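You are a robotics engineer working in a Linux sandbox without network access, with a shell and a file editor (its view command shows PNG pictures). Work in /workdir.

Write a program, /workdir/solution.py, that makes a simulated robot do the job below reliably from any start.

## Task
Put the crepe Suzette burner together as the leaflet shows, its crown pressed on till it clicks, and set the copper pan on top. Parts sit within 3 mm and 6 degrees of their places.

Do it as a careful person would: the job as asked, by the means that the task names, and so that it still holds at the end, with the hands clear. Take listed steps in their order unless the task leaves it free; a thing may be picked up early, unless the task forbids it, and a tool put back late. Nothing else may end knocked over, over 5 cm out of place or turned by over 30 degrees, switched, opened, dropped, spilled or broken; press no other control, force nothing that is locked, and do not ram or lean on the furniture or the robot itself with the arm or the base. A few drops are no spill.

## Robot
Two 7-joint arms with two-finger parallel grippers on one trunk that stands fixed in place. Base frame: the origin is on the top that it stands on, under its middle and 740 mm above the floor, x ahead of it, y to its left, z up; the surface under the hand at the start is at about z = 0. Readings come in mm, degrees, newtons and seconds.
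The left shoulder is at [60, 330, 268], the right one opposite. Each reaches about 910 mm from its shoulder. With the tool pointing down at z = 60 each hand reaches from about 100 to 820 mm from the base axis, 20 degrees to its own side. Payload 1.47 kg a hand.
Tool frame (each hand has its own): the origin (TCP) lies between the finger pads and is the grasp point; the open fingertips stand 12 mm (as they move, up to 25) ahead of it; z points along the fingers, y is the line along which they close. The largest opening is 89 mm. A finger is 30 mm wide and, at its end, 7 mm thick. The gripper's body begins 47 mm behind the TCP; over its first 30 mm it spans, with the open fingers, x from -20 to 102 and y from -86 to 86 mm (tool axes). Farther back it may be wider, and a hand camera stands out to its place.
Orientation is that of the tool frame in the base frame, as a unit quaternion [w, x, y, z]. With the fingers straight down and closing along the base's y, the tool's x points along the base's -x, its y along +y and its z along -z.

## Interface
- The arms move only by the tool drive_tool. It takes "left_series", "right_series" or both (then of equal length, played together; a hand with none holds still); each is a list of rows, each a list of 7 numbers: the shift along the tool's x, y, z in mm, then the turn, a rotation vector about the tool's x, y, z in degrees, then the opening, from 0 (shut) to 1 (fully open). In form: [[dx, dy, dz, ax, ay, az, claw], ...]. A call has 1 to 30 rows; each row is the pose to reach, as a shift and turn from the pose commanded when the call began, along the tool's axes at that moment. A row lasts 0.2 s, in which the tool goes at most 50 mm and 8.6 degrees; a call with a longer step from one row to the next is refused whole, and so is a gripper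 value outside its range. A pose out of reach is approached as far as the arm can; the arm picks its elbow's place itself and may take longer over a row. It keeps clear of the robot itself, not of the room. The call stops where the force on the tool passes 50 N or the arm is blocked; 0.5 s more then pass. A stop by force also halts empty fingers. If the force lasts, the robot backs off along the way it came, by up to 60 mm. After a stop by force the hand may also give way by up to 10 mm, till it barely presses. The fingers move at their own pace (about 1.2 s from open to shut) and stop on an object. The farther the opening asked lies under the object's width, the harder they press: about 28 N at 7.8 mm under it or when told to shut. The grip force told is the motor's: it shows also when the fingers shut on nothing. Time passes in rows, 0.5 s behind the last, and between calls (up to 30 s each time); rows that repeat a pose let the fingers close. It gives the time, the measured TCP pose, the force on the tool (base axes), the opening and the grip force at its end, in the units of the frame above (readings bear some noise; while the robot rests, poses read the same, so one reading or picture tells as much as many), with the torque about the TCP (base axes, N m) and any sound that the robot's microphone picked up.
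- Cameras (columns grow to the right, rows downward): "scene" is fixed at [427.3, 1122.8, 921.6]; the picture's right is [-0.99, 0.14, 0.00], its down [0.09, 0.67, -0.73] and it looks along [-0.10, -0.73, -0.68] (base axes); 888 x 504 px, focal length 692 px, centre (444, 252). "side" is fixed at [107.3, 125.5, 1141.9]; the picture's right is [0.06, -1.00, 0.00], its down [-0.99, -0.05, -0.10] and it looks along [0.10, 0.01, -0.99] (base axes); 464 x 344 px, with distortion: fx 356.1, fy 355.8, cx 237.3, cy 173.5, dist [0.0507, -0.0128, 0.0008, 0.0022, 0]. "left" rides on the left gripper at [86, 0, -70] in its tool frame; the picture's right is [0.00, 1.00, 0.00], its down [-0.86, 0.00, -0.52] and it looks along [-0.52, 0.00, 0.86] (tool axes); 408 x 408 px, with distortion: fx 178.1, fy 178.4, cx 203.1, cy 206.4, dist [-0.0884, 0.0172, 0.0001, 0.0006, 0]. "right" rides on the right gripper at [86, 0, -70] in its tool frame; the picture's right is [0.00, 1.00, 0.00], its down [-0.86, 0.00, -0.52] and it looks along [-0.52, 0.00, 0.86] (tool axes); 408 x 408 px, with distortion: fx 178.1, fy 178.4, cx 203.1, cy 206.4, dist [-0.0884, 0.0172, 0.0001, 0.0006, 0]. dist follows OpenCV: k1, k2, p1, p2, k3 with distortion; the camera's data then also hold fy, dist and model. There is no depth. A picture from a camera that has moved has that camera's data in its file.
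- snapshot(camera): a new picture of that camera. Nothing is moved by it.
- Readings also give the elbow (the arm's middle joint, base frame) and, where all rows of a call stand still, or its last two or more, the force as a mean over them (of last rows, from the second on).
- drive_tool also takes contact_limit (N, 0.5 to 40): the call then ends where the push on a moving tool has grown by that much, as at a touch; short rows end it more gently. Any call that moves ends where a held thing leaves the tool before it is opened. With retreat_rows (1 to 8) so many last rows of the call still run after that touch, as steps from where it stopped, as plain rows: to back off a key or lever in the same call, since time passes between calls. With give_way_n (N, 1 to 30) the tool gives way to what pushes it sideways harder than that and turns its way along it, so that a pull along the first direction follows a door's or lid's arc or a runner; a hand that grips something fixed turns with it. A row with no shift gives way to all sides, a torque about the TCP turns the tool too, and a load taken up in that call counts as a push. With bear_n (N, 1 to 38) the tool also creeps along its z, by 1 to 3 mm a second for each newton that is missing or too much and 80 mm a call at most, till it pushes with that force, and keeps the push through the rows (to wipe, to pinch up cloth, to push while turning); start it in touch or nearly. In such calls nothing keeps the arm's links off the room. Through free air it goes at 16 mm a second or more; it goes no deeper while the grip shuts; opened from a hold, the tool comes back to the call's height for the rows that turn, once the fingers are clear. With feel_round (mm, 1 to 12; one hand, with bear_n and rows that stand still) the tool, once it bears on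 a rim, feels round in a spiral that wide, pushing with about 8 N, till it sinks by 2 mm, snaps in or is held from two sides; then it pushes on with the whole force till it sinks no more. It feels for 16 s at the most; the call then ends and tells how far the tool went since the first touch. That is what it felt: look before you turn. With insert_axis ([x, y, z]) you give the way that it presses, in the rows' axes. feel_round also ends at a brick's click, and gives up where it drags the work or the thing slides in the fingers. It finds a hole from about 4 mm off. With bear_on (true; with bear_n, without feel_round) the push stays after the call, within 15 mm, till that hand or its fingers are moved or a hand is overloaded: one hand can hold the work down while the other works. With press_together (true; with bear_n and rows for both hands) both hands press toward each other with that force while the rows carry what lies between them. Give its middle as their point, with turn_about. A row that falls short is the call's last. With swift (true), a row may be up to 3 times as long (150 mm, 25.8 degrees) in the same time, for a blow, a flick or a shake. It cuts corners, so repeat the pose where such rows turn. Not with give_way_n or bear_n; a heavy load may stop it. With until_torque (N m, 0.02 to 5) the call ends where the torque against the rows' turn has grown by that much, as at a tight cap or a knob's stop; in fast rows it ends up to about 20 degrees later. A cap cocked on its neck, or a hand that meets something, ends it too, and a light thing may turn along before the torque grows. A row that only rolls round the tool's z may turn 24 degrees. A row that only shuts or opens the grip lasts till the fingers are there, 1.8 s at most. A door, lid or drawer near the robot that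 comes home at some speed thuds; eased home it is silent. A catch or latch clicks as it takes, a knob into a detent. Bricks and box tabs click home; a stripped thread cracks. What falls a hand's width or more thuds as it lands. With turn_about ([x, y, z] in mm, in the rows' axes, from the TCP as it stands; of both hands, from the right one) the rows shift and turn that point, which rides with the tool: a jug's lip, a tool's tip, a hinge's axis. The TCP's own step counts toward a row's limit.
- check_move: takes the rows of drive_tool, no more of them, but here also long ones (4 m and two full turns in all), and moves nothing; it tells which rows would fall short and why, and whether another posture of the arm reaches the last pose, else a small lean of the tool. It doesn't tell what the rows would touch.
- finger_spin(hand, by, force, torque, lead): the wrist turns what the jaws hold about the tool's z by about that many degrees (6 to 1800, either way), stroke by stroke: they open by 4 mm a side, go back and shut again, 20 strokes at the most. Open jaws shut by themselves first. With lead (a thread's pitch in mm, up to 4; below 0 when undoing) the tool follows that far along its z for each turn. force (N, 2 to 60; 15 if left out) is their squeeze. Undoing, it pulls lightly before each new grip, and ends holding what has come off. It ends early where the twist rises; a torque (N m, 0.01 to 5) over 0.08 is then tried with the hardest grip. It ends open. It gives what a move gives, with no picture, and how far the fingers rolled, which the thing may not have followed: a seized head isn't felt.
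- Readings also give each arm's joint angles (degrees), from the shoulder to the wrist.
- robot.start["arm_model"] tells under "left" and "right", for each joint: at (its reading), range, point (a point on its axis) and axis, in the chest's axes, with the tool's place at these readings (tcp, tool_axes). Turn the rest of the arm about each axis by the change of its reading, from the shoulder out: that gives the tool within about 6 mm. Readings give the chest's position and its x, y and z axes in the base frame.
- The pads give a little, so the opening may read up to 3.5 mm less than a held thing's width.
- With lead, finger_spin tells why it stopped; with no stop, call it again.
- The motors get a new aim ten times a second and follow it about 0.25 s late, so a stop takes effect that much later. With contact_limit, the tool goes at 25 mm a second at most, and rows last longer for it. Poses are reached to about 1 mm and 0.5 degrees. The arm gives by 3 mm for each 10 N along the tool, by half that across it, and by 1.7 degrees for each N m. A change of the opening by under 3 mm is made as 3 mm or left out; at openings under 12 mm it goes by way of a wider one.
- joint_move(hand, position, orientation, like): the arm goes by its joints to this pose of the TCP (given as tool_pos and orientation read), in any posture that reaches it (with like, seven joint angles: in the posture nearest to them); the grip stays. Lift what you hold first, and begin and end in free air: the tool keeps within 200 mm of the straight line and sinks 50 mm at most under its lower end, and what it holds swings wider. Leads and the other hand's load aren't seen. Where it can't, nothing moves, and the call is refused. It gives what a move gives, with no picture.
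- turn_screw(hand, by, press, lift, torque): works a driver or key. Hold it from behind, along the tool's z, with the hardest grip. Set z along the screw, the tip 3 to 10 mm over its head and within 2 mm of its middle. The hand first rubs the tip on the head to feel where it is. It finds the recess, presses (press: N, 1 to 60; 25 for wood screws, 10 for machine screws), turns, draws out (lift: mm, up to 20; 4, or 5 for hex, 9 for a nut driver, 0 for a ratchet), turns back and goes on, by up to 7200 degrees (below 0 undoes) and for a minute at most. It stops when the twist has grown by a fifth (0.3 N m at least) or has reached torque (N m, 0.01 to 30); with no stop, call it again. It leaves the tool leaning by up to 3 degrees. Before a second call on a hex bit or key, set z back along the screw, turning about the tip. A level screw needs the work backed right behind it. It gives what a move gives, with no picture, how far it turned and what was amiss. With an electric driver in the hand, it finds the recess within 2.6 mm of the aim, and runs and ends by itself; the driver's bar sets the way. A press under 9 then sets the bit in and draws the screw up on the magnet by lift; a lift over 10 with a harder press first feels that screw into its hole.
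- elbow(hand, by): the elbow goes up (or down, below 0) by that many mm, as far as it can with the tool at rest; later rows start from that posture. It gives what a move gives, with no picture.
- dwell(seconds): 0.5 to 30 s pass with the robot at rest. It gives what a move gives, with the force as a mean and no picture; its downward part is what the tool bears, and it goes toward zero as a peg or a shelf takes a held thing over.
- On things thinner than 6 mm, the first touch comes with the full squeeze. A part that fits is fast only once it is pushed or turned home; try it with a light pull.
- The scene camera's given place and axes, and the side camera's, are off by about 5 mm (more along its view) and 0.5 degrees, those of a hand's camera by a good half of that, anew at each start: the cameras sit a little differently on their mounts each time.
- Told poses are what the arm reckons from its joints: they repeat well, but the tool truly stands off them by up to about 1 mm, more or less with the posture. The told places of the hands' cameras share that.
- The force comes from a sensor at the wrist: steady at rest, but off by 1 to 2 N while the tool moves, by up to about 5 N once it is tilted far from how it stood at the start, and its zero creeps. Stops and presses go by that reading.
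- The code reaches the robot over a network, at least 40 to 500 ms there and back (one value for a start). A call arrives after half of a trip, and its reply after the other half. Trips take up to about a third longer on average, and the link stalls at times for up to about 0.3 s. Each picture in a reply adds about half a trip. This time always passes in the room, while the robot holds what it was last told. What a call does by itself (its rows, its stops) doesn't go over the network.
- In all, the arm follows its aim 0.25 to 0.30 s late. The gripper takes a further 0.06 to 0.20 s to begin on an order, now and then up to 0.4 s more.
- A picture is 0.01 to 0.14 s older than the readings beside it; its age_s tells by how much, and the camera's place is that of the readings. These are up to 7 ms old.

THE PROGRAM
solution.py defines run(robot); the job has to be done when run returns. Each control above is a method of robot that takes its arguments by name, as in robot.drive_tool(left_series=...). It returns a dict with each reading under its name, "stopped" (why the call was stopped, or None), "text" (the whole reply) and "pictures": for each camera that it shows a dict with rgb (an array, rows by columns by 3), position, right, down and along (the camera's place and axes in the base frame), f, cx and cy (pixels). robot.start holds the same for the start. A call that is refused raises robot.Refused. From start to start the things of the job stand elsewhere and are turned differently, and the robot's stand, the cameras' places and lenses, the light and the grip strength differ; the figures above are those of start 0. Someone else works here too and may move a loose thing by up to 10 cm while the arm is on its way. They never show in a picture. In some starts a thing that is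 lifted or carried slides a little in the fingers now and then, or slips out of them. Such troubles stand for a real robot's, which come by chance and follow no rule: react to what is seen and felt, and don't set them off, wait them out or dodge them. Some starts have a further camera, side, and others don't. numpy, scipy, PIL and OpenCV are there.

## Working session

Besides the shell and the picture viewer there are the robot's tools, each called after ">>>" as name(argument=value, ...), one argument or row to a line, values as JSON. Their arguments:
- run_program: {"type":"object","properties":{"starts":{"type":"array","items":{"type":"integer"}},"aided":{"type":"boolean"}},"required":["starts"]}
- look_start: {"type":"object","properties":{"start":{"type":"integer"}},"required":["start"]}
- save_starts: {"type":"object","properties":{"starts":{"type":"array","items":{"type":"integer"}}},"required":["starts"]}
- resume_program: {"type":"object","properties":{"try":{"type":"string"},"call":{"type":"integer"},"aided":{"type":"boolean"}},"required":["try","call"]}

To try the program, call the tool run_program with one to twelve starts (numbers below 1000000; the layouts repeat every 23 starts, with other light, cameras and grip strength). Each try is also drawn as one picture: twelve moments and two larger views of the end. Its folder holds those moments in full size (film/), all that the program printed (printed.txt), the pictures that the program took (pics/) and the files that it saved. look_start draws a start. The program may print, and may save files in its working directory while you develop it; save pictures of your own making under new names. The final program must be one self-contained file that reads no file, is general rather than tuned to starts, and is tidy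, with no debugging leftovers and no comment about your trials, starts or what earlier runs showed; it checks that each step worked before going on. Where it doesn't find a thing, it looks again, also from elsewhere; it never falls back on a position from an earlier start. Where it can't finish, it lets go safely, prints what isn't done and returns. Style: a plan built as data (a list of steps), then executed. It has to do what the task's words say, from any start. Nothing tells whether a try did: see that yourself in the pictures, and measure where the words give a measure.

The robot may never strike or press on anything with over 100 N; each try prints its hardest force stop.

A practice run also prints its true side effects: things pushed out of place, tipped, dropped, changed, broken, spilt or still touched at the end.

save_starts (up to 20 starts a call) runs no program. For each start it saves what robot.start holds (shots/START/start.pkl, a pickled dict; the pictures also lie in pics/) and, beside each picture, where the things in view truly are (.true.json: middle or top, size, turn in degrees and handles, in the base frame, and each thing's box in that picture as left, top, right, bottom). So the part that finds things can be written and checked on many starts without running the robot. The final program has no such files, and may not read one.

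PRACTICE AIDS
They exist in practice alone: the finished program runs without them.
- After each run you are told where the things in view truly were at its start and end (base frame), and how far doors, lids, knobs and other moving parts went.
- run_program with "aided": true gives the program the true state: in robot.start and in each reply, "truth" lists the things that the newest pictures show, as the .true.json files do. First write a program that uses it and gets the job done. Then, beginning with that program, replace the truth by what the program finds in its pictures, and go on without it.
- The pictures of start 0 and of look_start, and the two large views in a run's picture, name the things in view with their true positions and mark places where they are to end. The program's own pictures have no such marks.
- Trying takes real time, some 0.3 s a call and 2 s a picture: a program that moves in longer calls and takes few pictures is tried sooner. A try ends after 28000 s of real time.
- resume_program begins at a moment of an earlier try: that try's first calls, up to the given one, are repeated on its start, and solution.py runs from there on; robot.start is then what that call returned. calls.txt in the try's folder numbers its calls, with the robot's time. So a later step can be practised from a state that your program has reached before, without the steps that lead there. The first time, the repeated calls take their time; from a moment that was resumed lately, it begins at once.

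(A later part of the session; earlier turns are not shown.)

```bash
cd /workdir; cat src/g_cell.py
```

```text
# ----------------------------------------------------------------------------
# The work cell: what stands where, and how the arms get about and look around in it
# ----------------------------------------------------------------------------

LOOSE_THINGS = Block(shift(), 85, half_x=3000, half_y=3000)  # the layer in which anything may stand
RESTS = np.array([(azimuth, back, 0, elbow, 0, 180 - back - elbow, 0)
                  for azimuth in (-55, -30, -80, 0, -105, 15, 35)
                  for back, elbow in ((-45, 135), (-20, 115), (-20, 135), (-5, 95), (-5, 125), (10, 70))], float)
TOUCH = 8.0                   # N, the push that counts as a touch
ARM_MARGIN = 10.0             # added where the arms come near each other
FAIR_COST = 25.0
PROMISING, LEAD = 0.6, 0.15   # from afar a fit is believed with this promise and this lead over the next
WINDOWS = sorted(product((0, 100, -100), repeat=2), key=length)  # where around its last place a part may have fallen
TUMBLED = (3, 3, 3, 7, 7, 5)  # the spread of a first guess at how a fallen part lies
ASKEW = [(3, 3, 4, 4, 4, 4), (9, 9, 12, 9, 9, 9)]  # spreads of a part that may not have gone into its place


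def level(place, turning, height=0.5):
    """The spread of a thing that stands on a level surface."""
    return np.array([place, place, height, 0.1, 0.1, turning])


class Cell:
    def __init__(self, robot):
        self.robot = robot
        self.hands = [Hand(robot, name) for name in ("left", "right")]
        self.stand = POLE + [block for hand in self.hands for block in hand.arm.pedestal]
        self.things = []
        self.doubted = set()

    def thing(self, shape):
        return next(thing for thing in self.things if thing.shape is shape)

    def other(self, hand):
        return self.hands[hand is self.hands[0]]

    def riders(self, thing):
        return [rider for rider in self.things if rider.bearer is thing]

    def neighbours(self, thing):
        return [near for near in self.things if near is not thing and near.bearer is not thing]

    # Moving

    def room(self, hand, without=None, close=False):
        """The blocks that a hand has to keep off, but for the other arm's moving links."""
        other = self.other(hand).arm
        blocks = POLE + other.pedestal + [other.shoulder_room, FENCE]
        for thing in self.things:
            if thing is not without and thing is not hand.load:
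                known = close and BASE in (thing.shape, getattr(thing.bearer, "shape", None))
                blocks += [block.placed(thing.pose, 4 if known else 1) for block in thing.shape.bulk]
        return blocks

    def gaps(self, part, points):
        """How far these points keep from everything but this part."""
        blocks = self.room(self.hands[0], part) + self.hands[0].arm.pedestal
        return np.min([block.distance(points) for block in blocks], 0)

    def openness(self, part, spots):
        """How good these spots on the table are for a part: clear of all else, and near to both hands."""
        return np.minimum(self.gaps(part, spots), 120) - 0.15 * length(spots[:, :2] - (320, 0))

    def free_places(self, part, attitude):
        """Poses in which a part may be set aside on the table."""
        spots = np.array([(x, y, 10) for x in range(200, 561, 30) for y in range(-300, 301, 30)])
        merits = self.openness(part, spots)
        poses = [upright(*spot[:2], 0, yaw) @ attitude
                 for spot in spots[np.argsort(-merits)[:9:3]] for yaw in range(0, 360, 30)]
        return [pose for pose in poses if self.gaps(part, carry(pose, part.shape.edges[::5, :3])).min() > 15]

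    def handle_room(self, shape, pose):
        """How far the end of a part's handle keeps from the robot's stand and from the leaflet, on its way down."""
        leaflet = self.thing(LEAFLET)
        blocks = self.stand + [block.placed(leaflet.pose) for block in LEAFLET.bulk if block.least < 0]
        end = carry(pose, shape.edges[shape.edges[:, X] > 110, :3])
        return min(block.distance(np.vstack([end, end + (0, 0, 45)])).min() for block in blocks)

    @staticmethod
    def arm_blocks(hand, joints):
        centres, radii = hand.arm.balls(joints, gripper_balls(FULL_GAP))
        return [Block(shift(*centre) @ shift(z=-radius), 2 * radius, radius)
                for centre, radius in zip(centres, radii + ARM_MARGIN) if radius > 15 + ARM_MARGIN]

    def air(self, hand):
        """The blocks that bound the free air in which an arm travels."""
        other = self.other(hand)
        return self.room(hand) + [LOOSE_THINGS] + self.arm_blocks(other, other.joints)

    def travel(self, hand, joints):
        """Take an arm through free air to a posture."""
        hand.withdraw()
        hand.free_height = 0.0
        for _ in range(4):
            path = hand.arm.path(hand.joints, joints, hand.balls(), self.air(hand))
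            if path is None:
                break
            if hand.follow(path):
                return
        raise Trouble(f"there is no way through for the {hand.name} arm")

    def convey(self, hand, joints):
        """Take an arm with its load to a posture, as low over the table as the things on it allow."""
        arm, balls, air = hand.arm, hand.balls(), self.air(hand)
        room = [block for block in air if block is not LOOSE_THINGS]
        if arm.clearance(hand.joints, balls, room) < 5:
            hand.withdraw()
        raised = arm.nearest(shift(z=max(hand.free_height - hand.pose[Z, 3], 0)) @ hand.pose, hand.joints)
        guide = raised is not None and arm.path(raised, joints, balls, air)
        path = guide and arm.low_path([hand.joints, *guide], balls, room)
        if path:
            hand.free_height = max(hand.free_height, arm.tool(joints)[Z, 3])
        if not (path and hand.follow(path)):
            self.travel(hand, joints)

    def rest(self, hand, passing):
        """Where an arm may stay folded up, clear of these postures of the other; None if it does already."""
        rests, balls = np.vstack([hand.joints, RESTS]), gripper_balls(FULL_GAP)
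        spare = hand.arm.clearance(rests, balls, self.room(hand) + [LOOSE_THINGS])
        spare = np.where(spare > 7, np.minimum(spare + 25, 60), -np.inf)
        for joints in passing:
            spare = np.minimum(spare, hand.arm.clearance(rests, balls, self.arm_blocks(self.other(hand), joints)))
        spare[0] += (60 if spare[0] > 25 else 5) if length(RESTS - hand.joints).min() < 20 else -np.inf
        best = np.argmax(spare - 0.2 * np.arange(len(rests)))
        return rests[best] if best else None

    def make_way(self, hand, stances=()):
        """Fold the other arm up, so that this one can take these stances."""
        other = self.other(hand)
        if not hand.load:
            hand.withdraw()
        other.withdraw()
        stops = [hand.joints] + [found.joints for found in stances]
        rest = self.rest(other, [joints for a, b in zip(stops, stops[1:]) for joints in passage(a, b, 25)[1:]])
        if rest is None:
            return
        if (other.arm.clearance(rest, other.balls(), self.arm_blocks(hand, hand.joints)) < 20
                or other.arm.path(other.joints, rest, other.balls(), self.air(other)) is None):
            own = self.rest(hand, np.linspace(other.joints, rest, 6))
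            if own is not None:
                self.travel(hand, own)
        self.travel(other, rest)

    def reach_over(self, part, top, gap):
        """Bring the fingertips of the handier hand over a point on a part. Gives the hand and its pose in touch."""
        options = []
        for hand, tilt, yaw in product(self.hands, (0, 15, -15, 35), range(0, 360, 15)):
            tool = pinches(upright(*top, yaw), gap, gap, [tilt])[0].tool
            found = hand.mount is not None and stance(hand.arm, tool, -70 * tool[:3, Z], gripper_balls(gap),
                                                      self.room(hand, part, close=True), like=hand.joints)
            options += [(found.cost + abs(tilt) / 5, found, hand)] if found else []
        if not options:
            raise Trouble(f"no hand can reach the {part.shape.name}")
        _, found, hand = min(options, key=lambda option: option[0])
        self.make_way(hand, [found])
        hand.grip(gap)
        self.travel(hand, found.joints)
        return hand, found.tool

    def draw_out(self, part):
        """Put the fingertips on a part that cannot be grasped as it lies, and draw it towards the open table."""
        points = carry(part.pose, part.shape.edges[:, :3])
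        top = np.r_[points.mean(0)[:2], points[:, Z].max()]
        ways = circle(50, 0)[:, :3]
        way = ways[np.argmax(self.openness(part, (*top[:2], 10) + ways) + 0.3 * abs(ways @ part.pose[:3, Y]))]
        hand, touching = self.reach_over(part, top, 0)
        hand.glide(touching @ shift(z=-8), contact_limit=TOUCH)
        hand.glide(touching @ shift(z=top[Z]), pace=2, contact_limit=TOUCH / 2)
        hand.glide(frame(way) @ hand.pose, pace=3, bear_n=TOUCH / 2)
        hand.withdraw()
        part.pose = frame(way) @ part.pose
        self.find_again(part)

    def outlook(self, hand, tools, limit=FAIR_COST):
        """The best stance in free air among these poses of the tool, if there is any."""
        return best_stance(hand.arm, tools, 0, hand.balls(), self.air(hand), limit, hand.joints)

    def look_from(self, hand, joints):
        """The view of a hand's camera in this posture, or None if the arm cannot get there."""
        try:
            self.travel(hand, joints)
        except Lost:
            raise
        except Trouble:
            return None
        return self.look(hand.name)

    def look_over(self, hand, place, heights, slants=(0.2, -0.5)):
        """Views of a place by a hand's camera, from as many sides as there are heights, at the first slant it can."""
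        def outlook(above, aside):
            tools = [above @ shift(aside) @ turn(Y, tilt) @ FINGERS_DOWN for tilt in (0, 15, -15)]
            return self.outlook(hand, tools, 12)

        self.make_way(hand)
        yaws = []
        for height in heights:
            for slant in slants:
                options = {yaw: outlook(upright(*place[:2], height, yaw), slant * height) for yaw in range(0, 360, 20)}
                if any(options.values()):
                    break
            merits = {yaw: abs(wrap(np.subtract(yaws, yaw))).min(initial=120) / 12 - found.cost
                      for yaw, found in options.items() if found}
            for yaw in sorted(merits, key=merits.get, reverse=True)[:3]:
                view = self.look_from(hand, options[yaw].joints)
                if view:
                    yaws.append(yaw)
                    yield view
                    break

    # Looking

    def view(self, camera, picture):
        balls = [block.balls() for block in POLE + self.hands[0].arm.column + self.hands[1].arm.column]
        carrier = None
        for hand in self.hands:
            covering = np.column_stack(hand.arm.balls(hand.joints, gripper_balls(hand.gap)))
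            balls.append(covering[:LOWER_BALLS.start] if hand.name == camera else covering)
            carrier = hand if hand.name == camera else carrier
        if carrier is None:
            return View(picture, np.eye(4), np.vstack(balls))
        carrier.follow_camera(picture)
        mount = np.eye(4) if carrier.mount is None else carrier.mount
        return View(picture, mount, np.vstack(balls), carrier.pose, carrier.gap)

    def look(self, camera):
        return self.view(camera, self.robot.snapshot(camera=camera)["pictures"][camera])

    def screens(self, thing):
        """What stands near enough to hide a thing, apart from its riders."""
        return [(near.pose, near.shape.solid) for near in self.neighbours(thing)
                if length((near.pose - thing.pose)[:3, 3]) < 220]

    def whole(self, thing):
        """The shape of a thing with all that rides on it."""
        riders = [(rider.shape, rider.local) for rider in self.riders(thing)]
        return joined([(thing.shape, np.eye(4))] + riders) if riders else thing.shape

    def match(self, thing, views, spread, pose=None):
        """Fit a thing, with its riders, to these views, from its own pose or from another."""
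        pose = thing.pose if pose is None else pose
        attitude = thing.shape.attitude(pose)
        stand = pose @ inverse(attitude)
        if thing.shape.propped(pose) and not thing.bearer:
            spread = np.maximum(spread, (1, 1, 1, 1.5, 1.5, 1.5))
        elif not thing.bearer:
            stand = upright(*stand[:2, 3], 0, yaw_of(stand))
        spread = np.multiply(spread, (1, 1, 1, 1, 1, bool(thing.shape.period) or attitude is not UPRIGHT))
        return fit(self.whole(thing), stand @ attitude, views, spread, self.screens(thing), stand)

    def measure(self, thing, views, spread):
        """Correct a thing's pose by these views."""
        found = self.match(thing, views, spread)
        if found.score < SURE:
            raise Lost(thing)
        thing.pose = found.pose

    def seating(self, part, views):
        """Fit a part that rides on another: where it is thought to sit, unless it clearly lies askew."""
        askew = max(self.match(part, views, spread) for spread in ASKEW)
        return plainest([self.match(part, views, level(1, 1)), askew], 0.15)

    def check_around(self, thing, view):
        """Make sure that the neighbours of a thing have not been moved."""
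        for near in self.things:
            if (not near.bearer and near.shape is not LEAFLET and near not in self.doubted
                    and near not in (thing, thing.bearer) and length((near.pose - thing.pose)[:2, 3]) < 260):
                found = self.match(near, [view], level(4, 4))
                if found.score < SURE / 2 and found.extent > 80:
                    self.doubted.add(near)
                    raise Lost(near)

    def confirm(self, thing, views, spread, pose):
        """Fit a thing from a first guess at its pose, which cannot tell where a guard has its window."""
        found = self.match(thing, views, spread, pose)
        if GUARD in [part.shape for part in [thing] + self.riders(thing)]:
            found = self.match(thing, views, spread,
                               best_turn(self.whole(thing), found.pose, views, self.screens(thing)))
        return found

    def pick_out(self, thing, chart, allowed):
        """Fits of a thing at its likeliest places on a chart, where nothing else stands; the most promising first."""
        points = np.dstack([chart.places, np.full(allowed.shape, 1.0)])
        for block in POLE[:1] + [hand.arm.column[0] for hand in self.hands] + [
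                replace(block, bore=0).placed(near.pose) for near in self.neighbours(thing)
                for block in near.shape.bulk]:
            allowed = allowed & (np.maximum(block.distance(points), block.least) > 7)
        leads = []
        for pose, likeness in chart.candidates(thing.shape, allowed, 6):
            pose = min(turns_of(thing.shape, pose), key=lambda turned: abs(yaw_of(inverse(thing.pose) @ turned)))
            leads.append(replace(self.confirm(thing, chart.views, level(3, 4), pose), likeness=likeness))
        return sorted(leads, key=lambda lead: -lead.promise)

    def inspect(self, thing):
        """Look at a thing from close by, to tell which way round it and its riders stand. Gives the views."""
        place = thing.pose[:3, 3]
        height = max([140] + [carry(near.pose, near.shape.edges[:, :3])[:, Z].max() + 56
                              for near in self.things if length(near.pose[:2, 3] - place[:2]) < 70])
        for hand in sorted(self.hands, key=lambda hand: abs(length(place[:2] - hand.arm.shoulder[:2]) - 380)):
            self.calibrate(hand)
            views = list(self.look_over(hand, place, [height] * 3))
            if views:
                break
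        else:
            raise Trouble(f"no hand can look at the {thing.shape.name}")
        self.measure(thing, views, level(4, 4))
        for part in [thing] + self.riders(thing):
            if part.shape.lookalikes and not part.fitted:
                spread = level(1, 1) if lean_of(part.pose) < 5 else TUMBLED
                part.pose = max(self.match(part, views, spread, part.pose @ twin)
                                for twin in [np.eye(4), *part.shape.lookalikes]).pose
        return views

    def sweep(self, azimuths):
        """Views of the whole table: from the fixed cameras and from each hand at these bearings."""
        views = []
        for hand in self.hands:
            self.make_way(hand)
            for azimuth in azimuths:
                foot = shift(*hand.arm.shoulder[:2])
                found = self.outlook(hand, [
                    foot @ turn(Z, -hand.arm.side * (azimuth + more)) @ upright(reach, 0, 330) @ turn(Y, -8)
                    @ turn(Z, 180) @ FINGERS_DOWN for more, reach in ((0, 330), (0, 260), (-15, 260), (15, 260))])
                views.append(found and self.look_from(hand, found.joints))
        self.make_way(self.hands[0])
        views += [self.look(camera) for camera in self.robot.start["pictures"] if camera in ("scene", "side")]
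        return [view for view in views if view]

    def table_chart(self, views):
        chart = Chart(views, (-300, -950), (950, 950), 2.5)
        return chart, between(chart.places[..., X], -150, 800) & (abs(chart.places[..., Y]) < 800)

    def find_again(self, thing):
        """Find a thing that has gone from its place, and which way round it stands."""
        bearer, local = thing.bearer, thing.local
        if bearer:
            thing.ride_on(None)
            try:
                self.search(bearer)
                views = self.inspect(bearer)
            finally:
                thing.bearer, thing.local = bearer, local
            found = self.seating(thing, views)
            if found.score > SURE:
                thing.pose = found.pose
                return
            thing.ride_on(None)
            thing.fitted = False
        self.search(thing)
        if thing.shape in (GUARD, RACK, SUPPORT):
            self.inspect(thing)

    def search(self, thing):
        """Look for a thing around its last place first, then all over the table."""
        def everywhere():
            yield from self.sightings(thing, thing.pose, WINDOWS)
            leads = self.pick_out(thing, *self.table_chart(self.sweep((95, 50, 0, -45))))
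            yield self.close_in(thing, leads, WINDOWS[:1])

        found = clearest(everywhere())
        if found.merit < FOUND:
            raise Trouble(f"the {thing.shape.name} is nowhere to be seen")
        thing.pose = found.pose

    def close_in(self, thing, leads, windows=()):
        """The best fit of a thing from close by, at the places that promise most from afar."""
        return clearest(found for lead in leads[:3] for found in self.sightings(thing, lead.pose, windows))

    def sightings(self, thing, pose, windows):
        """Look around a pose, and give fits of a thing there: as it would stand, then as it might have fallen."""
        place, known = pose[:2, 3], self.neighbours(thing)
        for hand in sorted(self.hands, key=lambda hand: (not hand.load, length(hand.pose[:2, 3] - place))):
            self.calibrate(hand, thing)
            views = []
            for view in self.look_over(hand, place, (240, 240, 300)):
                views.append(view)
                if len(views) > 1:
                    chart = Chart(views, place - 330, place + 330)
                    leads = self.pick_out(thing, chart, length(chart.places - place) < 170)
                    yield max(leads + [self.match(thing, views, level(3, 3), pose)], key=lambda lead: lead.merit)
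            if len(views) > 1 and windows and thing.shape not in (BASE, RACK):
                chart = Chart([view.without(known) for view in views], place - 330, place + 330)
                relief = chart.relief(known)
                for window in windows:
                    best = max(self.confirm(thing, chart.views, TUMBLED, guess)
                               for guess in chart.tumbled(thing.shape, relief, place + window, 12))
                    yield self.match(thing, views, level(1, 1), best.pose)

    def calibrate(self, hand, astray=None):
        """Find out how a hand's camera sits on it, unless that is known, by looking at one thing from all sides."""
        def awkwardness(thing):
            distance = length(thing.pose[:2, 3] - hand.arm.shoulder[:2])
            return abs(distance - 340) - 130 * (thing.shape is BASE)

        standing = [thing for thing in self.things if thing.shape in (BASE, GUARD, RACK, CROWN, REGULATOR)
                    and not thing.bearer and thing is not astray]
        for thing in sorted(standing, key=awkwardness):
            if hand.mount is not None:
                break
            views, poses = [], []
            lowest = 135 + 50 * any(rider.shape is GUARD for rider in self.riders(thing))
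            for view in self.look_over(hand, thing.pose[:3, 3], np.add(lowest, (80, 0, 0, 80, 0))):
                seen = self.match(thing, [view], (5, 5, 4, 0.5, 0.5, 3))
                if seen.score < SURE:
                    raise Lost(thing)
                views.append(view)
                poses.append(seen.pose)
            if len(views) > 3:
                mount, pose, score = mounting(self.whole(thing), views, poses, self.screens(thing))
                if score < SURE:
                    raise Lost(thing)
                hand.mount, thing.pose = mount, pose
```

```bash
cd /workdir; cat src/h_hold.py src/f_hand.py
```

```text
# ----------------------------------------------------------------------------
# Handling a part
# ----------------------------------------------------------------------------

HIGH = 110.0        # a hand comes to a part from this far above
LIFT = 28.0         # and lifts it this high before it carries it off
CLOSE_LOOK = 45.0   # the last look at a part is taken from this far above its grasp
HOME = 5.0          # a part that stops no higher than this over its place has gone in
MOST_SWING = 15.0   # a part that has turned further in the fingers is set down and taken anew
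# Spreads of a held part (y between the fingers, z downwards): as it was, sunk, slid and swung, prying them apart.
FAST, SUNK = (0.03, 0.3, 0.03, 0.5, 0.04, 0.5), (0.4, 0.3, 4, 0.5, 1, 0.5)
SWUNG, PRYING = (4.5, 0.3, 4.5, 0.5, 6, 0.5), (2, 1, 2, 4, 3, 2)
NUDGES = [(0, 0.9), (0, -0.9), (1.5, 0), (-1.5, 0), (3, 0), (-3, 0), (0, 1.8), (0, -1.8), (4.5, 0), (-4.5, 0)]


@dataclass
class Hold:
    """One hand's dealings with one part, from taking it to letting it go."""

    cell: Cell
    hand: Hand
    part: Thing
    grasp: Grasp
    take: Stance
    put: Stance
    cost: float
    released: np.ndarray = None  # the tool's pose when it let go

    @classmethod
    def easiest(cls, cell, parts, places, hover, failed, most):
        """The hand, part and grasp that make for the easiest reach at both ends, if there are any."""
        best = None
        for part, hand in product(parts, cell.hands):
            room = cell.room(hand, part, close=True)
            for grasp in sorted(part.shape.grasps, key=lambda grasp: grasp.cost):
                cost = grasp.cost + 2 * (hand.mount is None) + sum(
                    3 + 5 * (earlier.grasp is grasp) for earlier in failed if earlier.hand is hand)
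                limit = (best.cost if best else most) - cost
                take = best_stance(hand.arm, [pose @ grasp.tool for pose in turns_of(part.shape, part.pose)],
                                   HIGH, grasp.balls(grasp.opening), room, limit)
                put = take and best_stance(hand.arm, [pose @ grasp.tool for pose in places],
                                           hover, grasp.balls(grasp.release), room, limit - take.cost, take.joints)
                if put:
                    best = cls(cell, hand, part, grasp, take, put, cost + take.cost + put.cost)
        return best

    @property
    def goal(self):
        return self.put.tool @ inverse(self.grasp.tool)

    def seize(self):
        """Go to the part, look at it twice on the way down, and shut the fingers on it."""
        cell, hand, part, grasp = self.cell, self.hand, self.part, self.grasp
        cell.calibrate(hand)
        if hand.mount is None:
            raise Trouble(f"the {hand.name} hand cannot look at anything from enough sides")
        if not part.shape.period:
            part.pose = self.take.tool @ inverse(grasp.tool)
        cell.make_way(hand, [self.take, self.put])
        hand.grip(grasp.opening)
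        cell.travel(hand, self.take.joints)
        views = [cell.look(hand.name)]
        cell.measure(part.bearer or part, views, level(4, 3))
        cell.check_around(part, views[0])
        back = shift(z=-grasp.inset)
        if not grasp.inset:
            back = frame(CLOSE_LOOK * (part.pose @ grasp.tool)[Z, :3] * (1, 0, 1))
        hand.glide(part.pose @ grasp.tool @ back, contact_limit=TOUCH)
        views.append(cell.look(hand.name))
        cell.measure(part, views[1:], level(1.5, 1.5))
        cell.measure(part, views, level(1, 1))
        hand.glide(part.pose @ grasp.tool, contact_limit=TOUCH)
        if length((hand.pose - part.pose @ grasp.tool)[:3, 3]) < 4:
            hand.grip(0)
            if abs(hand.gap - grasp.width) < 3.5:
                return
            hand.grip(grasp.opening)
        hand.glide(hand.pose @ back)
        raise Trouble(f"the fingers have missed the {part.shape.name}")

    def slide(self, offset):
        """Draw the part along the table, let it go and see where it has come to. The arm lags under the drag."""
        hand, part = self.hand, self.part
        held, asked = inverse(hand.pose) @ part.pose, hand.pose[:3, 3]
        goal = asked + offset
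        for _ in range(3):
            short = goal - hand.pose[:3, 3]
            if length(short) > 3:
                hand.glide(frame(short) @ hand.pose, pace=2)
                asked = asked + short
        part.pose = hand.pose @ held
        hand.glide(frame(hand.pose[:3, 3] - asked) @ hand.pose, pace=2)
        hand.grip(self.grasp.opening)
        hand.withdraw()
        self.cell.measure(part, [self.cell.look(hand.name)], level(6, 4))

    def take_up(self):
        hand, part = self.hand, self.part
        self.seize()
        part.ride_on(hand)
        part.local[Y, 3] = inverse(self.grasp.tool)[Y, 3]
        hand.load, hand.load_gap = part, hand.gap
        self.look()
        hand.rise(LIFT)
        self.look()

    def look(self):
        """Take a view, and see from it how the part lies in the fingers: it may have swung or slid."""
        hand, part = self.hand, self.part
        view = self.cell.look(hand.name)
        pivot = hand.pose @ shift(z=finger_reach(hand.gap) - 10) @ turn(Y, heading(-hand.pose[Z, [Z, X]]))

        def match(spread, sunk=0):
            pose = frame(sunk * pivot[:3, Z]) @ part.pose
            return fit(part.shape, pose, [view], spread, self.cell.screens(part), pivot)

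        fits = [match(FAST), match(SUNK), max(match(SWUNG, sunk) for sunk in (0, 9, 18)), match(PRYING)]
        if max(fits).score > SURE:
            part.pose = plainest(fits).pose
        elif fits[0].extent > 100:
            raise Trouble(f"it does not show how the {part.shape.name} lies in the fingers")
        return view

    def set_down(self, place, hover, poise):
        """Carry the part over a place, line it up and lower it. Tells whether it went home."""
        cell, hand, part, grasp = self.cell, self.hand, self.part, self.grasp
        put = best_stance(hand.arm, [pose @ inverse(part.local) for pose in turns_of(part.shape, place.pose)], hover,
                          grasp.balls(grasp.release), cell.room(hand, close=True), 2 * FAIR_COST, hand.joints)
        if put is None and length((place.pose - self.goal)[:3, 3]) < 10:
            put = self.put
        if put is None:
            raise Trouble(f"the {hand.name} hand cannot reach the place")
        self.put, held, turned = put, part.local, turn(Z, yaw_of(inverse(place.pose) @ put.tool @ part.local))

        def aim(height, nudge=(0, 0)):
            return shift(z=height) @ place.pose @ shift(*nudge) @ turned @ inverse(part.local)

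        def look(spread):
            view = self.look()
            if length(to_twist(inverse(held) @ part.local)[3:]) > MOST_SWING:
                raise Trouble(f"the {part.shape.name} has swung round in the fingers")
            if place.bearer:
                cell.measure(place.bearer, [view], spread)

        cell.make_way(hand, [put])
        cell.convey(hand, put.joints)
        look(level(3, 2))
        for _ in range(3):
            hand.glide(aim(poise), contact_limit=TOUCH)
            look(level(1, 0.7))
            if length(to_twist(inverse(hand.pose) @ aim(poise))) < 1.5:
                break
        lowest, middle, nudges = np.inf, np.zeros(2), []
        nudge = middle
        while True:
            hand.glide(aim(-6, nudge), pace=3, contact_limit=TOUCH)
            self.look()
            height = part.pose[Z, 3] - place.pose[Z, 3]
            if height < lowest - 3:
                lowest, middle, nudges = height, nudge, list(NUDGES)
            if height < HOME or height > poise - 2 or not nudges:
                return height < HOME
            nudge = middle + nudges.pop(0)
            hand.glide(aim(height + 4, nudge), pace=3)

    def lower(self):
        """Bring the part straight down till it rests on something."""
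        hand = self.hand
        height = carry(self.part.pose, self.part.shape.edges[:, :3])[:, Z].min()
        hand.glide(shift(z=-height - 6) @ hand.pose, pace=5, contact_limit=TOUCH)

    def let_go(self, bearer):
        hand, grasp = self.hand, self.grasp
        self.part.ride_on(bearer)
        hand.load, self.released = None, hand.pose
        hand.grip(grasp.release)
        if grasp.inset:
            hand.glide(hand.pose @ shift(z=-grasp.inset))

    def shift_by(self, offset):
        """Take the part again just as it was let go, if it still lies so, and set it down a little further on."""
        cell, hand, part, grasp = self.cell, self.hand, self.part, self.grasp
        if self.released is None or length((self.released - part.pose @ grasp.tool)[:3, 3]) > 8:
            return
        cell.travel(hand, self.put.joints)
        cell.look(hand.name)
        hand.glide(self.released @ shift(z=-grasp.inset), contact_limit=TOUCH)
        hand.glide(self.released, contact_limit=TOUCH)
        hand.grip(0)
        for step in ((0, 0, 5), offset + (0, 0, 5), offset):
            hand.glide(frame(step) @ self.released, pace=3)
        part.pose = frame(offset) @ part.pose
        self.let_go(part.bearer)


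# ----------------------------------------------------------------------------
# The hands
# ----------------------------------------------------------------------------

OTHER_POSTURE = 40.0  # joints that lie further than this from those asked for belong to another posture


class Trouble(Exception):
    """Something did not go as it should have."""


class Lost(Trouble):
    """A thing is not where it was thought to be."""

    def __init__(self, thing):
        super().__init__(f"the {thing.shape.name} is not where it was")
        self.thing = thing


class Thing:
    """A shape that stands on the table or rides on a bearer: another thing or a hand."""

    def __init__(self, shape, pose, bearer=None):
        self.shape, self.bearer = shape, bearer
        self.pose = pose
        self.fitted = False

    @property
    def pose(self):
        return self.bearer.pose @ self.local if self.bearer else self.local

    @pose.setter
    def pose(self, pose):
        self.local = inverse(self.bearer.pose) @ pose if self.bearer else pose

    def ride_on(self, bearer):
        pose, self.bearer = self.pose, bearer
        self.pose = pose


class Hand:
    """One arm with its gripper, as the robot's controls move it."""

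    def __init__(self, robot, name):
        self.robot, self.name = robot, name
        self.arm = Arm(name, robot.start)
        self.mount = None
        self.load, self.load_gap = None, 0.0
        self.opening = FULL_GAP
        self.free_height = 0.0   # the height at which it last left the free air
        self.heard = ""
        self.play = np.eye(4)
        self.read(robot.start)

    @property
    def pose(self):
        return self.reading @ self.play

    def read(self, reply):
        w, *vector = reply[f"{self.name}_orientation"]
        self.reading = frame(reply[f"{self.name}_tool_pos"], Rotation.from_quat([*vector, w]).as_matrix())
        self.joints = np.array(reply[f"{self.name}_joint angles"])
        self.gap = reply[f"{self.name}_finger_gap"]
        self.heard += reply.get("heard") or ""

    def follow_camera(self, picture):
        """Reckon the tool's pose from its camera's, which takes in the joints' play."""
        self.play = inverse(self.reading) @ camera_pose(picture) @ inverse(CAMERA)

    def command(self, control, **arguments):
        """Call one of the robot's controls. Gives the reason why it was stopped, if it was."""
        reply = control(**arguments)
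        self.read(reply)
        if self.load and (self.gap < self.load_gap / 2 or "left the tool" in (reply["stopped"] or "")):
            thing, self.load = self.load, None
            thing.ride_on(None)
            raise Lost(thing)
        return reply["stopped"]

    def balls(self):
        """Balls in the tool frame that cover the gripper and its load."""
        if not self.load:
            return gripper_balls(self.gap)
        points = carry(self.load.local, self.load.shape.edges[:, :3])
        points = points[np.unique(points // 20, axis=0, return_index=True)[1]]
        return np.vstack([gripper_balls(self.gap), np.c_[points, np.full(len(points), 3)]])

    def glide(self, target, pace=20.0, **options):
        """Move the tool straight to a pose, by `pace` mm a row."""
        twist = to_twist(inverse(self.pose) @ target)
        count = int(np.clip(np.ceil(max(length(twist[:3]) / pace, length(twist[3:]) / 5)), 1, 29))
        rows = [[*(twist * min(row / count, 1)).tolist(), self.opening / FULL_GAP] for row in range(1, count + 2)]
        self.command(self.robot.drive_tool, **{f"{self.name}_series": rows}, **options)

    def rise(self, height):
        self.glide(shift(z=height) @ self.pose, 12 if self.load else 20)

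    def withdraw(self):
        """Go straight back up into the free air."""
        if self.pose[Z, 3] < self.free_height - 5:
            self.rise(self.free_height - self.pose[Z, 3])

    def grip(self, opening):
        self.opening = opening
        self.glide(self.pose)

    def swing(self, goal):
        """Go straight through joint space, in legs that the controller accepts. Tells whether it took this posture."""
        poses = self.arm.tool(np.linspace(self.joints, goal, 21))
        places = poses[:, :3, 3]
        bow = length(places - np.linspace(places[0], places[-1], 21)).max()
        if bow < 100 and places[:, Z].min() > places[[0, -1], Z].min() - 30:
            *vector, w = Rotation.from_matrix(poses[-1, :3, :3]).as_quat().tolist()
            try:
                stopped = self.command(self.robot.joint_move, hand=self.name, position=places[-1].tolist(),
                                       orientation=[w, *vector], like=goal.tolist())
            except self.robot.Refused as refusal:
                if abs(goal - self.joints).max() < 15:
                    raise Trouble(f"the {self.name} arm cannot go on: {refusal}") from None
            else:
                if stopped:
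                    raise Trouble(f"the {self.name} arm was stopped: {stopped}")
                return effort(self.joints - goal) < OTHER_POSTURE
        return self.swing((self.joints + goal) / 2) and self.swing(goal)

    def follow(self, path):
        """Pass through these postures into the free air. Tells whether the arm has kept to them."""
        kept = all(self.swing(posture) for posture in path[1:])
        if kept:
            self.free_height = self.pose[Z, 3]
        return kept
```

```bash
cd /workdir; cat src/i_plan.py src/e_reach.py
```

```text
# ----------------------------------------------------------------------------
# The steps of the job. Each can be begun again from wherever a trouble left it.
# ----------------------------------------------------------------------------

ATTEMPTS = 7
CENTRED, TOLERANCE, TURN_TOLERANCE = 1.4, 2.7, 5.0
REGULATOR_SEAT, PAN_SEAT = upright(0, 0, 65, -90), shift(z=112)
HANDLE_ROOM, MOST_SLIDE = 14.0, 44.0
CLICK = "snap"


class Step:
    def put_aside(self, cell):
        """Set down safely whatever the step has in hand."""


class FindLeaflet(Step):
    """The leaflet and the wall behind it bound the space that the arms may use."""

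    title = "find the leaflet"

    def do(self, cell):
        views = [cell.view(*shown) for shown in cell.robot.start["pictures"].items()]
        for nod in (20, -40, 20, None):
            chart = Chart(views, (-300, -1000), (1200, 1000), 6.0)
            allowed = between(length(chart.places), 300, 950) & (chart.places[..., X] > 0)
            pose, likeness = chart.candidates(LEAFLET, allowed, 1)[0]
            if likeness > 0.6:
                cell.things.append(Thing(LEAFLET, fit(LEAFLET, pose, views, level(5, 2, 2)).pose))
                return
            if nod:
                for hand in cell.hands:
                    hand.glide(hand.pose @ turn(Y, nod), contact_limit=TOUCH)
                views += [cell.look(hand.name) for hand in cell.hands]
        raise Trouble("the leaflet is nowhere to be seen")


class FindParts(Step):
    title = "find the parts"

    def __init__(self):
        self.missing = [BASE, PAN, GUARD, RACK, CROWN, WICK, REGULATOR, CUP]
        self.bearings = cycle([(80, 15, -50), (110, 50, -20), (95, 30, -5)])
        self.views = []

    def do(self, cell):
        self.views += cell.sweep(next(self.bearings))
        chart, allowed = cell.table_chart(self.views)
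        for closely in (False, False, True):
            for shape in list(self.missing):
                thing = Thing(shape, UPRIGHT)
                found, rival, *_ = leads = cell.pick_out(thing, chart, allowed)
                sure = found.promise > max(PROMISING, rival.promise + LEAD)
                if closely and not sure:
                    found = cell.close_in(thing, leads)
                    sure = found.merit > FOUND
                if sure:
                    cell.things.append(Thing(shape, found.pose))
                    self.missing.remove(shape)
        if self.missing:
            raise Trouble(f"the {self.missing[0].name} is nowhere to be seen")
        self.views.clear()
        rack = cell.thing(RACK)
        cell.things += [Thing(SUPPORT, rack.pose @ slot @ shift(2.5), rack) for slot in SLOTS]


@dataclass
class Inspect(Step):
    title: str
    shape: Shape

    def do(self, cell):
        cell.inspect(cell.thing(self.shape))


@dataclass
class Fitting(Step):
    """Take a part, set it in its place on the burner and see that it sits there."""

    title: str
    shape: Shape
    seat: np.ndarray  # its pose on the base
    mate: Shape       # the part that it has to fit
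    hover: float      # it is brought to this height above its seat
    poise: float      # and lined up at this one

    def __post_init__(self):
        self.hold = self.aside = None
        self.failed = []

    def middle(self, cell):
        """The base's pose, shifted under the part's mate, wherever that has come to sit."""
        base, mate = cell.thing(BASE), cell.thing(self.mate)
        return upright(*mate.pose[:2, 3], base.pose[Z, 3], yaw_of((mate if self.mate.period else base).pose))

    def place(self, cell):
        return Thing(self.shape, self.middle(cell) @ self.seat, cell.thing(BASE))

    def choices(self, cell):
        """Lists of the poses in which the part may end, the better list first."""
        return [turns_of(self.shape, self.place(cell).pose)]

    def do(self, cell):
        try:
            if not self.hold or not self.hold.part.fitted:
                self.bring(cell)
            self.check(cell)
        except Lost as lost:
            if self.hold and lost.thing is self.hold.part and not lost.thing.bearer:
                self.guess_fall(cell, lost.thing)
            raise
        except Trouble:
            self.failed += [self.hold] if self.hold else []
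            self.put_aside(cell)
            raise

    def guess_fall(self, cell, part):
        """A part that has slipped out right over its old place or its new one is first looked for there."""
        for place in (self.aside, self.place(cell)):
            if place.bearer and length((part.pose - place.pose)[:2, 3]) < 15:
                part.ride_on(place.bearer)
                part.pose, part.fitted = place.pose, place is not self.aside

    def fetch(self, cell):
        """Take the part up. If no hand can bring it to its place in one go, it is first set aside."""
        for _ in range(3):
            parts = [self.hold.part] if self.hold else [
                thing for thing in cell.things if thing.shape is self.shape and not thing.fitted]
            for places in self.choices(cell):
                hold = Hold.easiest(cell, parts, places, self.hover, self.failed, FAIR_COST)
                if hold:
                    self.hold, self.seat = hold, inverse(self.middle(cell)) @ hold.goal
                    if not self.aside or not (hold.part.bearer or self.shape.propped(hold.part.pose)):
                        self.aside = Thing(self.shape, hold.part.pose, hold.part.bearer)
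                    hold.take_up()
                    return
            for attitude in (UPRIGHT, self.shape.attitude(parts[0].pose)):
                hold = hold or Hold.easiest(
                    cell, parts, cell.free_places(parts[0], attitude), HIGH, self.failed, 3 * FAIR_COST)
            if hold:
                self.hold, self.aside = hold, Thing(self.shape, hold.goal)
                hold.take_up()
                self.put_aside(cell)
            elif not parts[0].bearer:
                cell.draw_out(parts[0])
            self.failed = []
        raise Trouble(f"no hand can bring the {self.shape.name} to its place")

    def bring(self, cell):
        if not self.hold or not self.hold.hand.load:
            self.fetch(cell)
        self.hold.hand.heard = ""
        if not self.hold.set_down(self.place(cell), self.hover, self.poise):
            raise Trouble(f"the {self.shape.name} does not go in")
        self.hold.let_go(cell.thing(BASE))
        self.hold.part.pose, self.hold.part.fitted = self.place(cell).pose, True

    def last_looks(self, cell):
        hand = self.hold.hand
        if hand.pose[Z, 3] > hand.free_height - CLOSE_LOOK:
            yield from cell.look_over(hand, cell.thing(BASE).pose[:3, 3], (210, 210))
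        else:
            for height in (CLOSE_LOOK, self.hover - 10):
                hand.rise(height)
                yield cell.look(hand.name)

    def misfit(self, cell):
        """See how the part has come to sit. Gives its pose in the frame of its place."""
        part, base, views = self.hold.part, cell.thing(BASE), list(self.last_looks(cell))
        part.ride_on(None)
        try:
            cell.measure(base, views, level(1, 0.7))
        finally:
            part.ride_on(base)
        found = cell.seating(part, views)
        if found.score < SURE:
            raise Lost(part)
        part.pose = found.pose
        return inverse(self.place(cell).pose) @ found.pose

    def check(self, cell):
        off = self.misfit(cell)
        if (length(off[:2, 3]) > TOLERANCE or off[Z, 3] > HOME or lean_of(off) > TURN_TOLERANCE
                or self.shape.period and abs(yaw_of(off)) > TURN_TOLERANCE):
            self.hold.part.fitted = False
            raise Trouble(f"the {self.shape.name} does not sit right")

    def put_aside(self, cell):
        if self.hold and self.hold.hand.load:
            try:
                self.hold.set_down(self.aside, HIGH, 25)
            except Lost:
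                raise
            except Trouble:
                self.hold.lower()
            self.hold.let_go(self.aside.bearer)
            self.hold.hand.withdraw()


class PanFitting(Fitting):
    def choices(self, cell):
        """The handle points as in the leaflet if there is room for it, else any way in which there is."""
        poses = [self.middle(cell) @ turn(Z, yaw) @ PAN_SEAT for yaw in range(0, 360, 20)]
        as_shown = [poses[:1]] if cell.handle_room(PAN, poses[0]) > HANDLE_ROOM - 5 else []
        return as_shown + [[pose for pose in poses if cell.handle_room(PAN, pose) > 35]]

    def last_looks(self, cell):
        """From above the pan hides the burner, so it is looked at aslant."""
        return cell.look_over(self.hold.hand, cell.thing(BASE).pose[:3, 3], (210, 210, 210), (-0.4, -0.2, -0.7))

    def misfit(self, cell):
        """Nothing centres the pan but the hand, so it is shifted by whatever it is off."""
        off = super().misfit(cell)
        for _ in range(2):
            if length(off[:2, 3]) > CENTRED and lean_of(off) < TURN_TOLERANCE:
                self.hold.shift_by((self.place(cell).pose - self.hold.part.pose)[:3, 3] * (1, 1, 0))
                off = super().misfit(cell)
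        return off


class MakeRoom(Step):
    """Slide the base a little by its ring, if a handle would otherwise meet the robot or the leaflet."""

    title = "make room for the handles"

    def __init__(self):
        self.moved = np.zeros(3)

    def do(self, cell):
        base = cell.thing(BASE)
        for _ in range(2):
            slide = self.best_slide(cell, base)
            hold = slide.any() and Hold.easiest(cell, [base], [base.pose], CLOSE_LOOK, [], 2 * FAIR_COST)
            if hold:
                hold.seize()
                before = base.pose
                hold.slide(slide)
                self.moved += (base.pose - before)[:3, 3]

    def best_slide(self, cell, base):
        blocks = cell.stand + [block.placed(near.pose) for near in cell.neighbours(base) for block in near.shape.bulk]

        def drawback(slide):
            pose = frame(slide) @ base.pose
            gap = min(block.distance(carry(pose, circle(90, 10)[:, :3])).min() for block in blocks)
            return (2 * length(slide) + slide.any() * (max(50 - gap, 0) + 1000 * (gap < 8))
                    + 20 * max(HANDLE_ROOM - cell.handle_room(REGULATOR, pose @ REGULATOR_SEAT), 0)
                    + 130 * (cell.handle_room(PAN, pose @ PAN_SEAT) < HANDLE_ROOM))

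        slides = [spin(Z, bearing) @ (distance, 0, 0) for bearing in range(0, 360, 15)
                  for distance in np.linspace(9, MOST_SLIDE - 0.1, 6)]
        return min([np.zeros(3)] + [slide for slide in slides if length(self.moved + slide) < MOST_SLIDE],
                   key=drawback)


class PressCrown(Step):
    """Push on the crown with the fingertips, one to each side of the stem, unless it has clicked."""

    title = "press the crown on till it clicks"
    gap = 26.0

    def do(self, cell):
        crown = cell.thing(CROWN)
        if not any(CLICK in hand.heard for hand in cell.hands):
            self.press(cell, crown)
        crown.local[Z, 3] = 50

    def press(self, cell, crown):
        top = carry(crown.pose, (0, 0, 14))
        hand, touching = cell.reach_over(crown, top, self.gap)
        cell.measure(crown.bearer, [cell.look(hand.name)], level(3, 2))
        touching = frame(carry(crown.pose, (0, 0, 14)) - top) @ touching
        hand.glide(shift(z=4) @ touching, contact_limit=TOUCH)
        for push in (20, 38):
            hand.glide(shift(z=-18) @ touching, pace=1, contact_limit=push)
            hand.glide(shift(z=4) @ touching)
            if CLICK in hand.heard:
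                return
        raise Trouble("the crown has not clicked")


class StandBack(Step):
    title = "take the hands away"

    def do(self, cell):
        for hand in cell.hands:
            cell.make_way(hand)


def build_plan():
    """The job, in the order of the leaflet's drawings."""
    return [
        FindLeaflet(),
        FindParts(),
        Fitting("set the fuel cup in the base's ring", CUP, shift(z=24), BASE, hover=80, poise=16),
        Fitting("put the wick block in the cup", WICK, shift(z=28), CUP, hover=70, poise=38),
        Fitting("set the crown over the stem", CROWN, shift(z=52), WICK, hover=60, poise=36),
        PressCrown(),
        MakeRoom(),
        Fitting("lay the regulator on the crown", REGULATOR, REGULATOR_SEAT, WICK, hover=50, poise=26),
        Inspect("see where the wind guard has its window", GUARD),
        Fitting("set the wind guard over them", GUARD, shift(z=16), BASE, hover=95, poise=62),
        Inspect("see which way the pan supports face", RACK),
        *[Fitting(f"set pan support {number} in its notch", SUPPORT, turn(Z, notch) @ shift(58.5, 0, 70), GUARD,
                  hover=60, poise=37) for number, notch in enumerate(NOTCHES, 1)],
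        PanFitting("set the pan on top", PAN, PAN_SEAT, BASE, hover=48, poise=15),
        StandBack(),
    ]


def carry_out(step, cell):
    """Do a step. After a trouble, look for whatever has gone astray and begin it again."""
    astray = None
    for _ in range(ATTEMPTS):
        try:
            if astray:
                cell.find_again(astray)
                astray = None
            step.do(cell)
            return True
        except Trouble as trouble:
            print(f"{step.title}: {trouble}")
            astray = trouble.thing if isinstance(trouble, Lost) else astray
    return False


def run(robot):
    cell, plan = Cell(robot), build_plan()
    for index, step in enumerate(plan):
        if not carry_out(step, cell):
            for wind_up in (step.put_aside, StandBack().do):
                with suppress(Trouble):
                    wind_up(cell)
            print("Not done:", "; ".join(left.title for left in plan[index:]))
            return
    print("The burner is put together and the pan is on top.")


# ----------------------------------------------------------------------------
# Choosing how an arm takes a part and sets it down
# ----------------------------------------------------------------------------

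@dataclass
class Stance:
    cost: float
    tool: np.ndarray    # the tool's pose at the foot of an upright stroke
    joints: np.ndarray  # the posture at its top


def crowding(clearance):
    return np.where(clearance < 3, np.inf, (np.maximum(22 - clearance, 0) / 8) ** 2)


def upstroke(arm, tool, rise, joints):
    """The postures in which the tool rises from a pose, by a height or a vector, if the arm follows without a jump."""
    stroke = [joints]
    for offset in np.linspace(0, rise if np.ndim(rise) else (0, 0, rise), 4)[1:]:
        joints = arm.nearest(frame(offset) @ tool, stroke[-1])
        if joints is None or abs(joints - stroke[-1]).max() > 28:
            return None
        stroke.append(joints)
    return np.array(stroke)


def stance(arm, tool, rise, balls, room, limit=np.inf, like=None):
    """The best way to work an upright stroke that ends at this pose, if one costs less than limit."""
    options = arm.postures(tool)
    costs = arm.strain(options)
    if like is not None:
        wrist_flips = options[:, 5] * like[5] < 0
        costs = costs + effort(options - like) / 60 + 5 * wrist_flips
    order = np.argsort(costs)[:120:3]
    order = order[costs[order] < limit]
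    if not len(order):
        return None
    costs = costs[order] + crowding(arm.clearance(options[order], balls, room))
    for best in np.argsort(costs)[:3]:
        stroke = upstroke(arm, tool, rise, options[order[best]]) if costs[best] < limit else None
        if stroke is not None:
            along = arm.strain(stroke) + crowding(arm.clearance(stroke, balls, room))
            cost = costs[best] + along.max() - along[0]
            return Stance(cost, tool, stroke[-1]) if cost < limit else None
    return None


def best_stance(arm, tools, rise, balls, room, limit=np.inf, like=None):
    best = None
    for tool in tools if limit > 0 else ():
        best = stance(arm, tool, rise, balls, room, best.cost if best else limit, like) or best
    return best


def turns_of(shape, pose):
    """All the poses that come to the same for this shape."""
    return [pose @ turn(Z, yaw) for yaw in np.arange(0, 360, shape.period or 15)]
```

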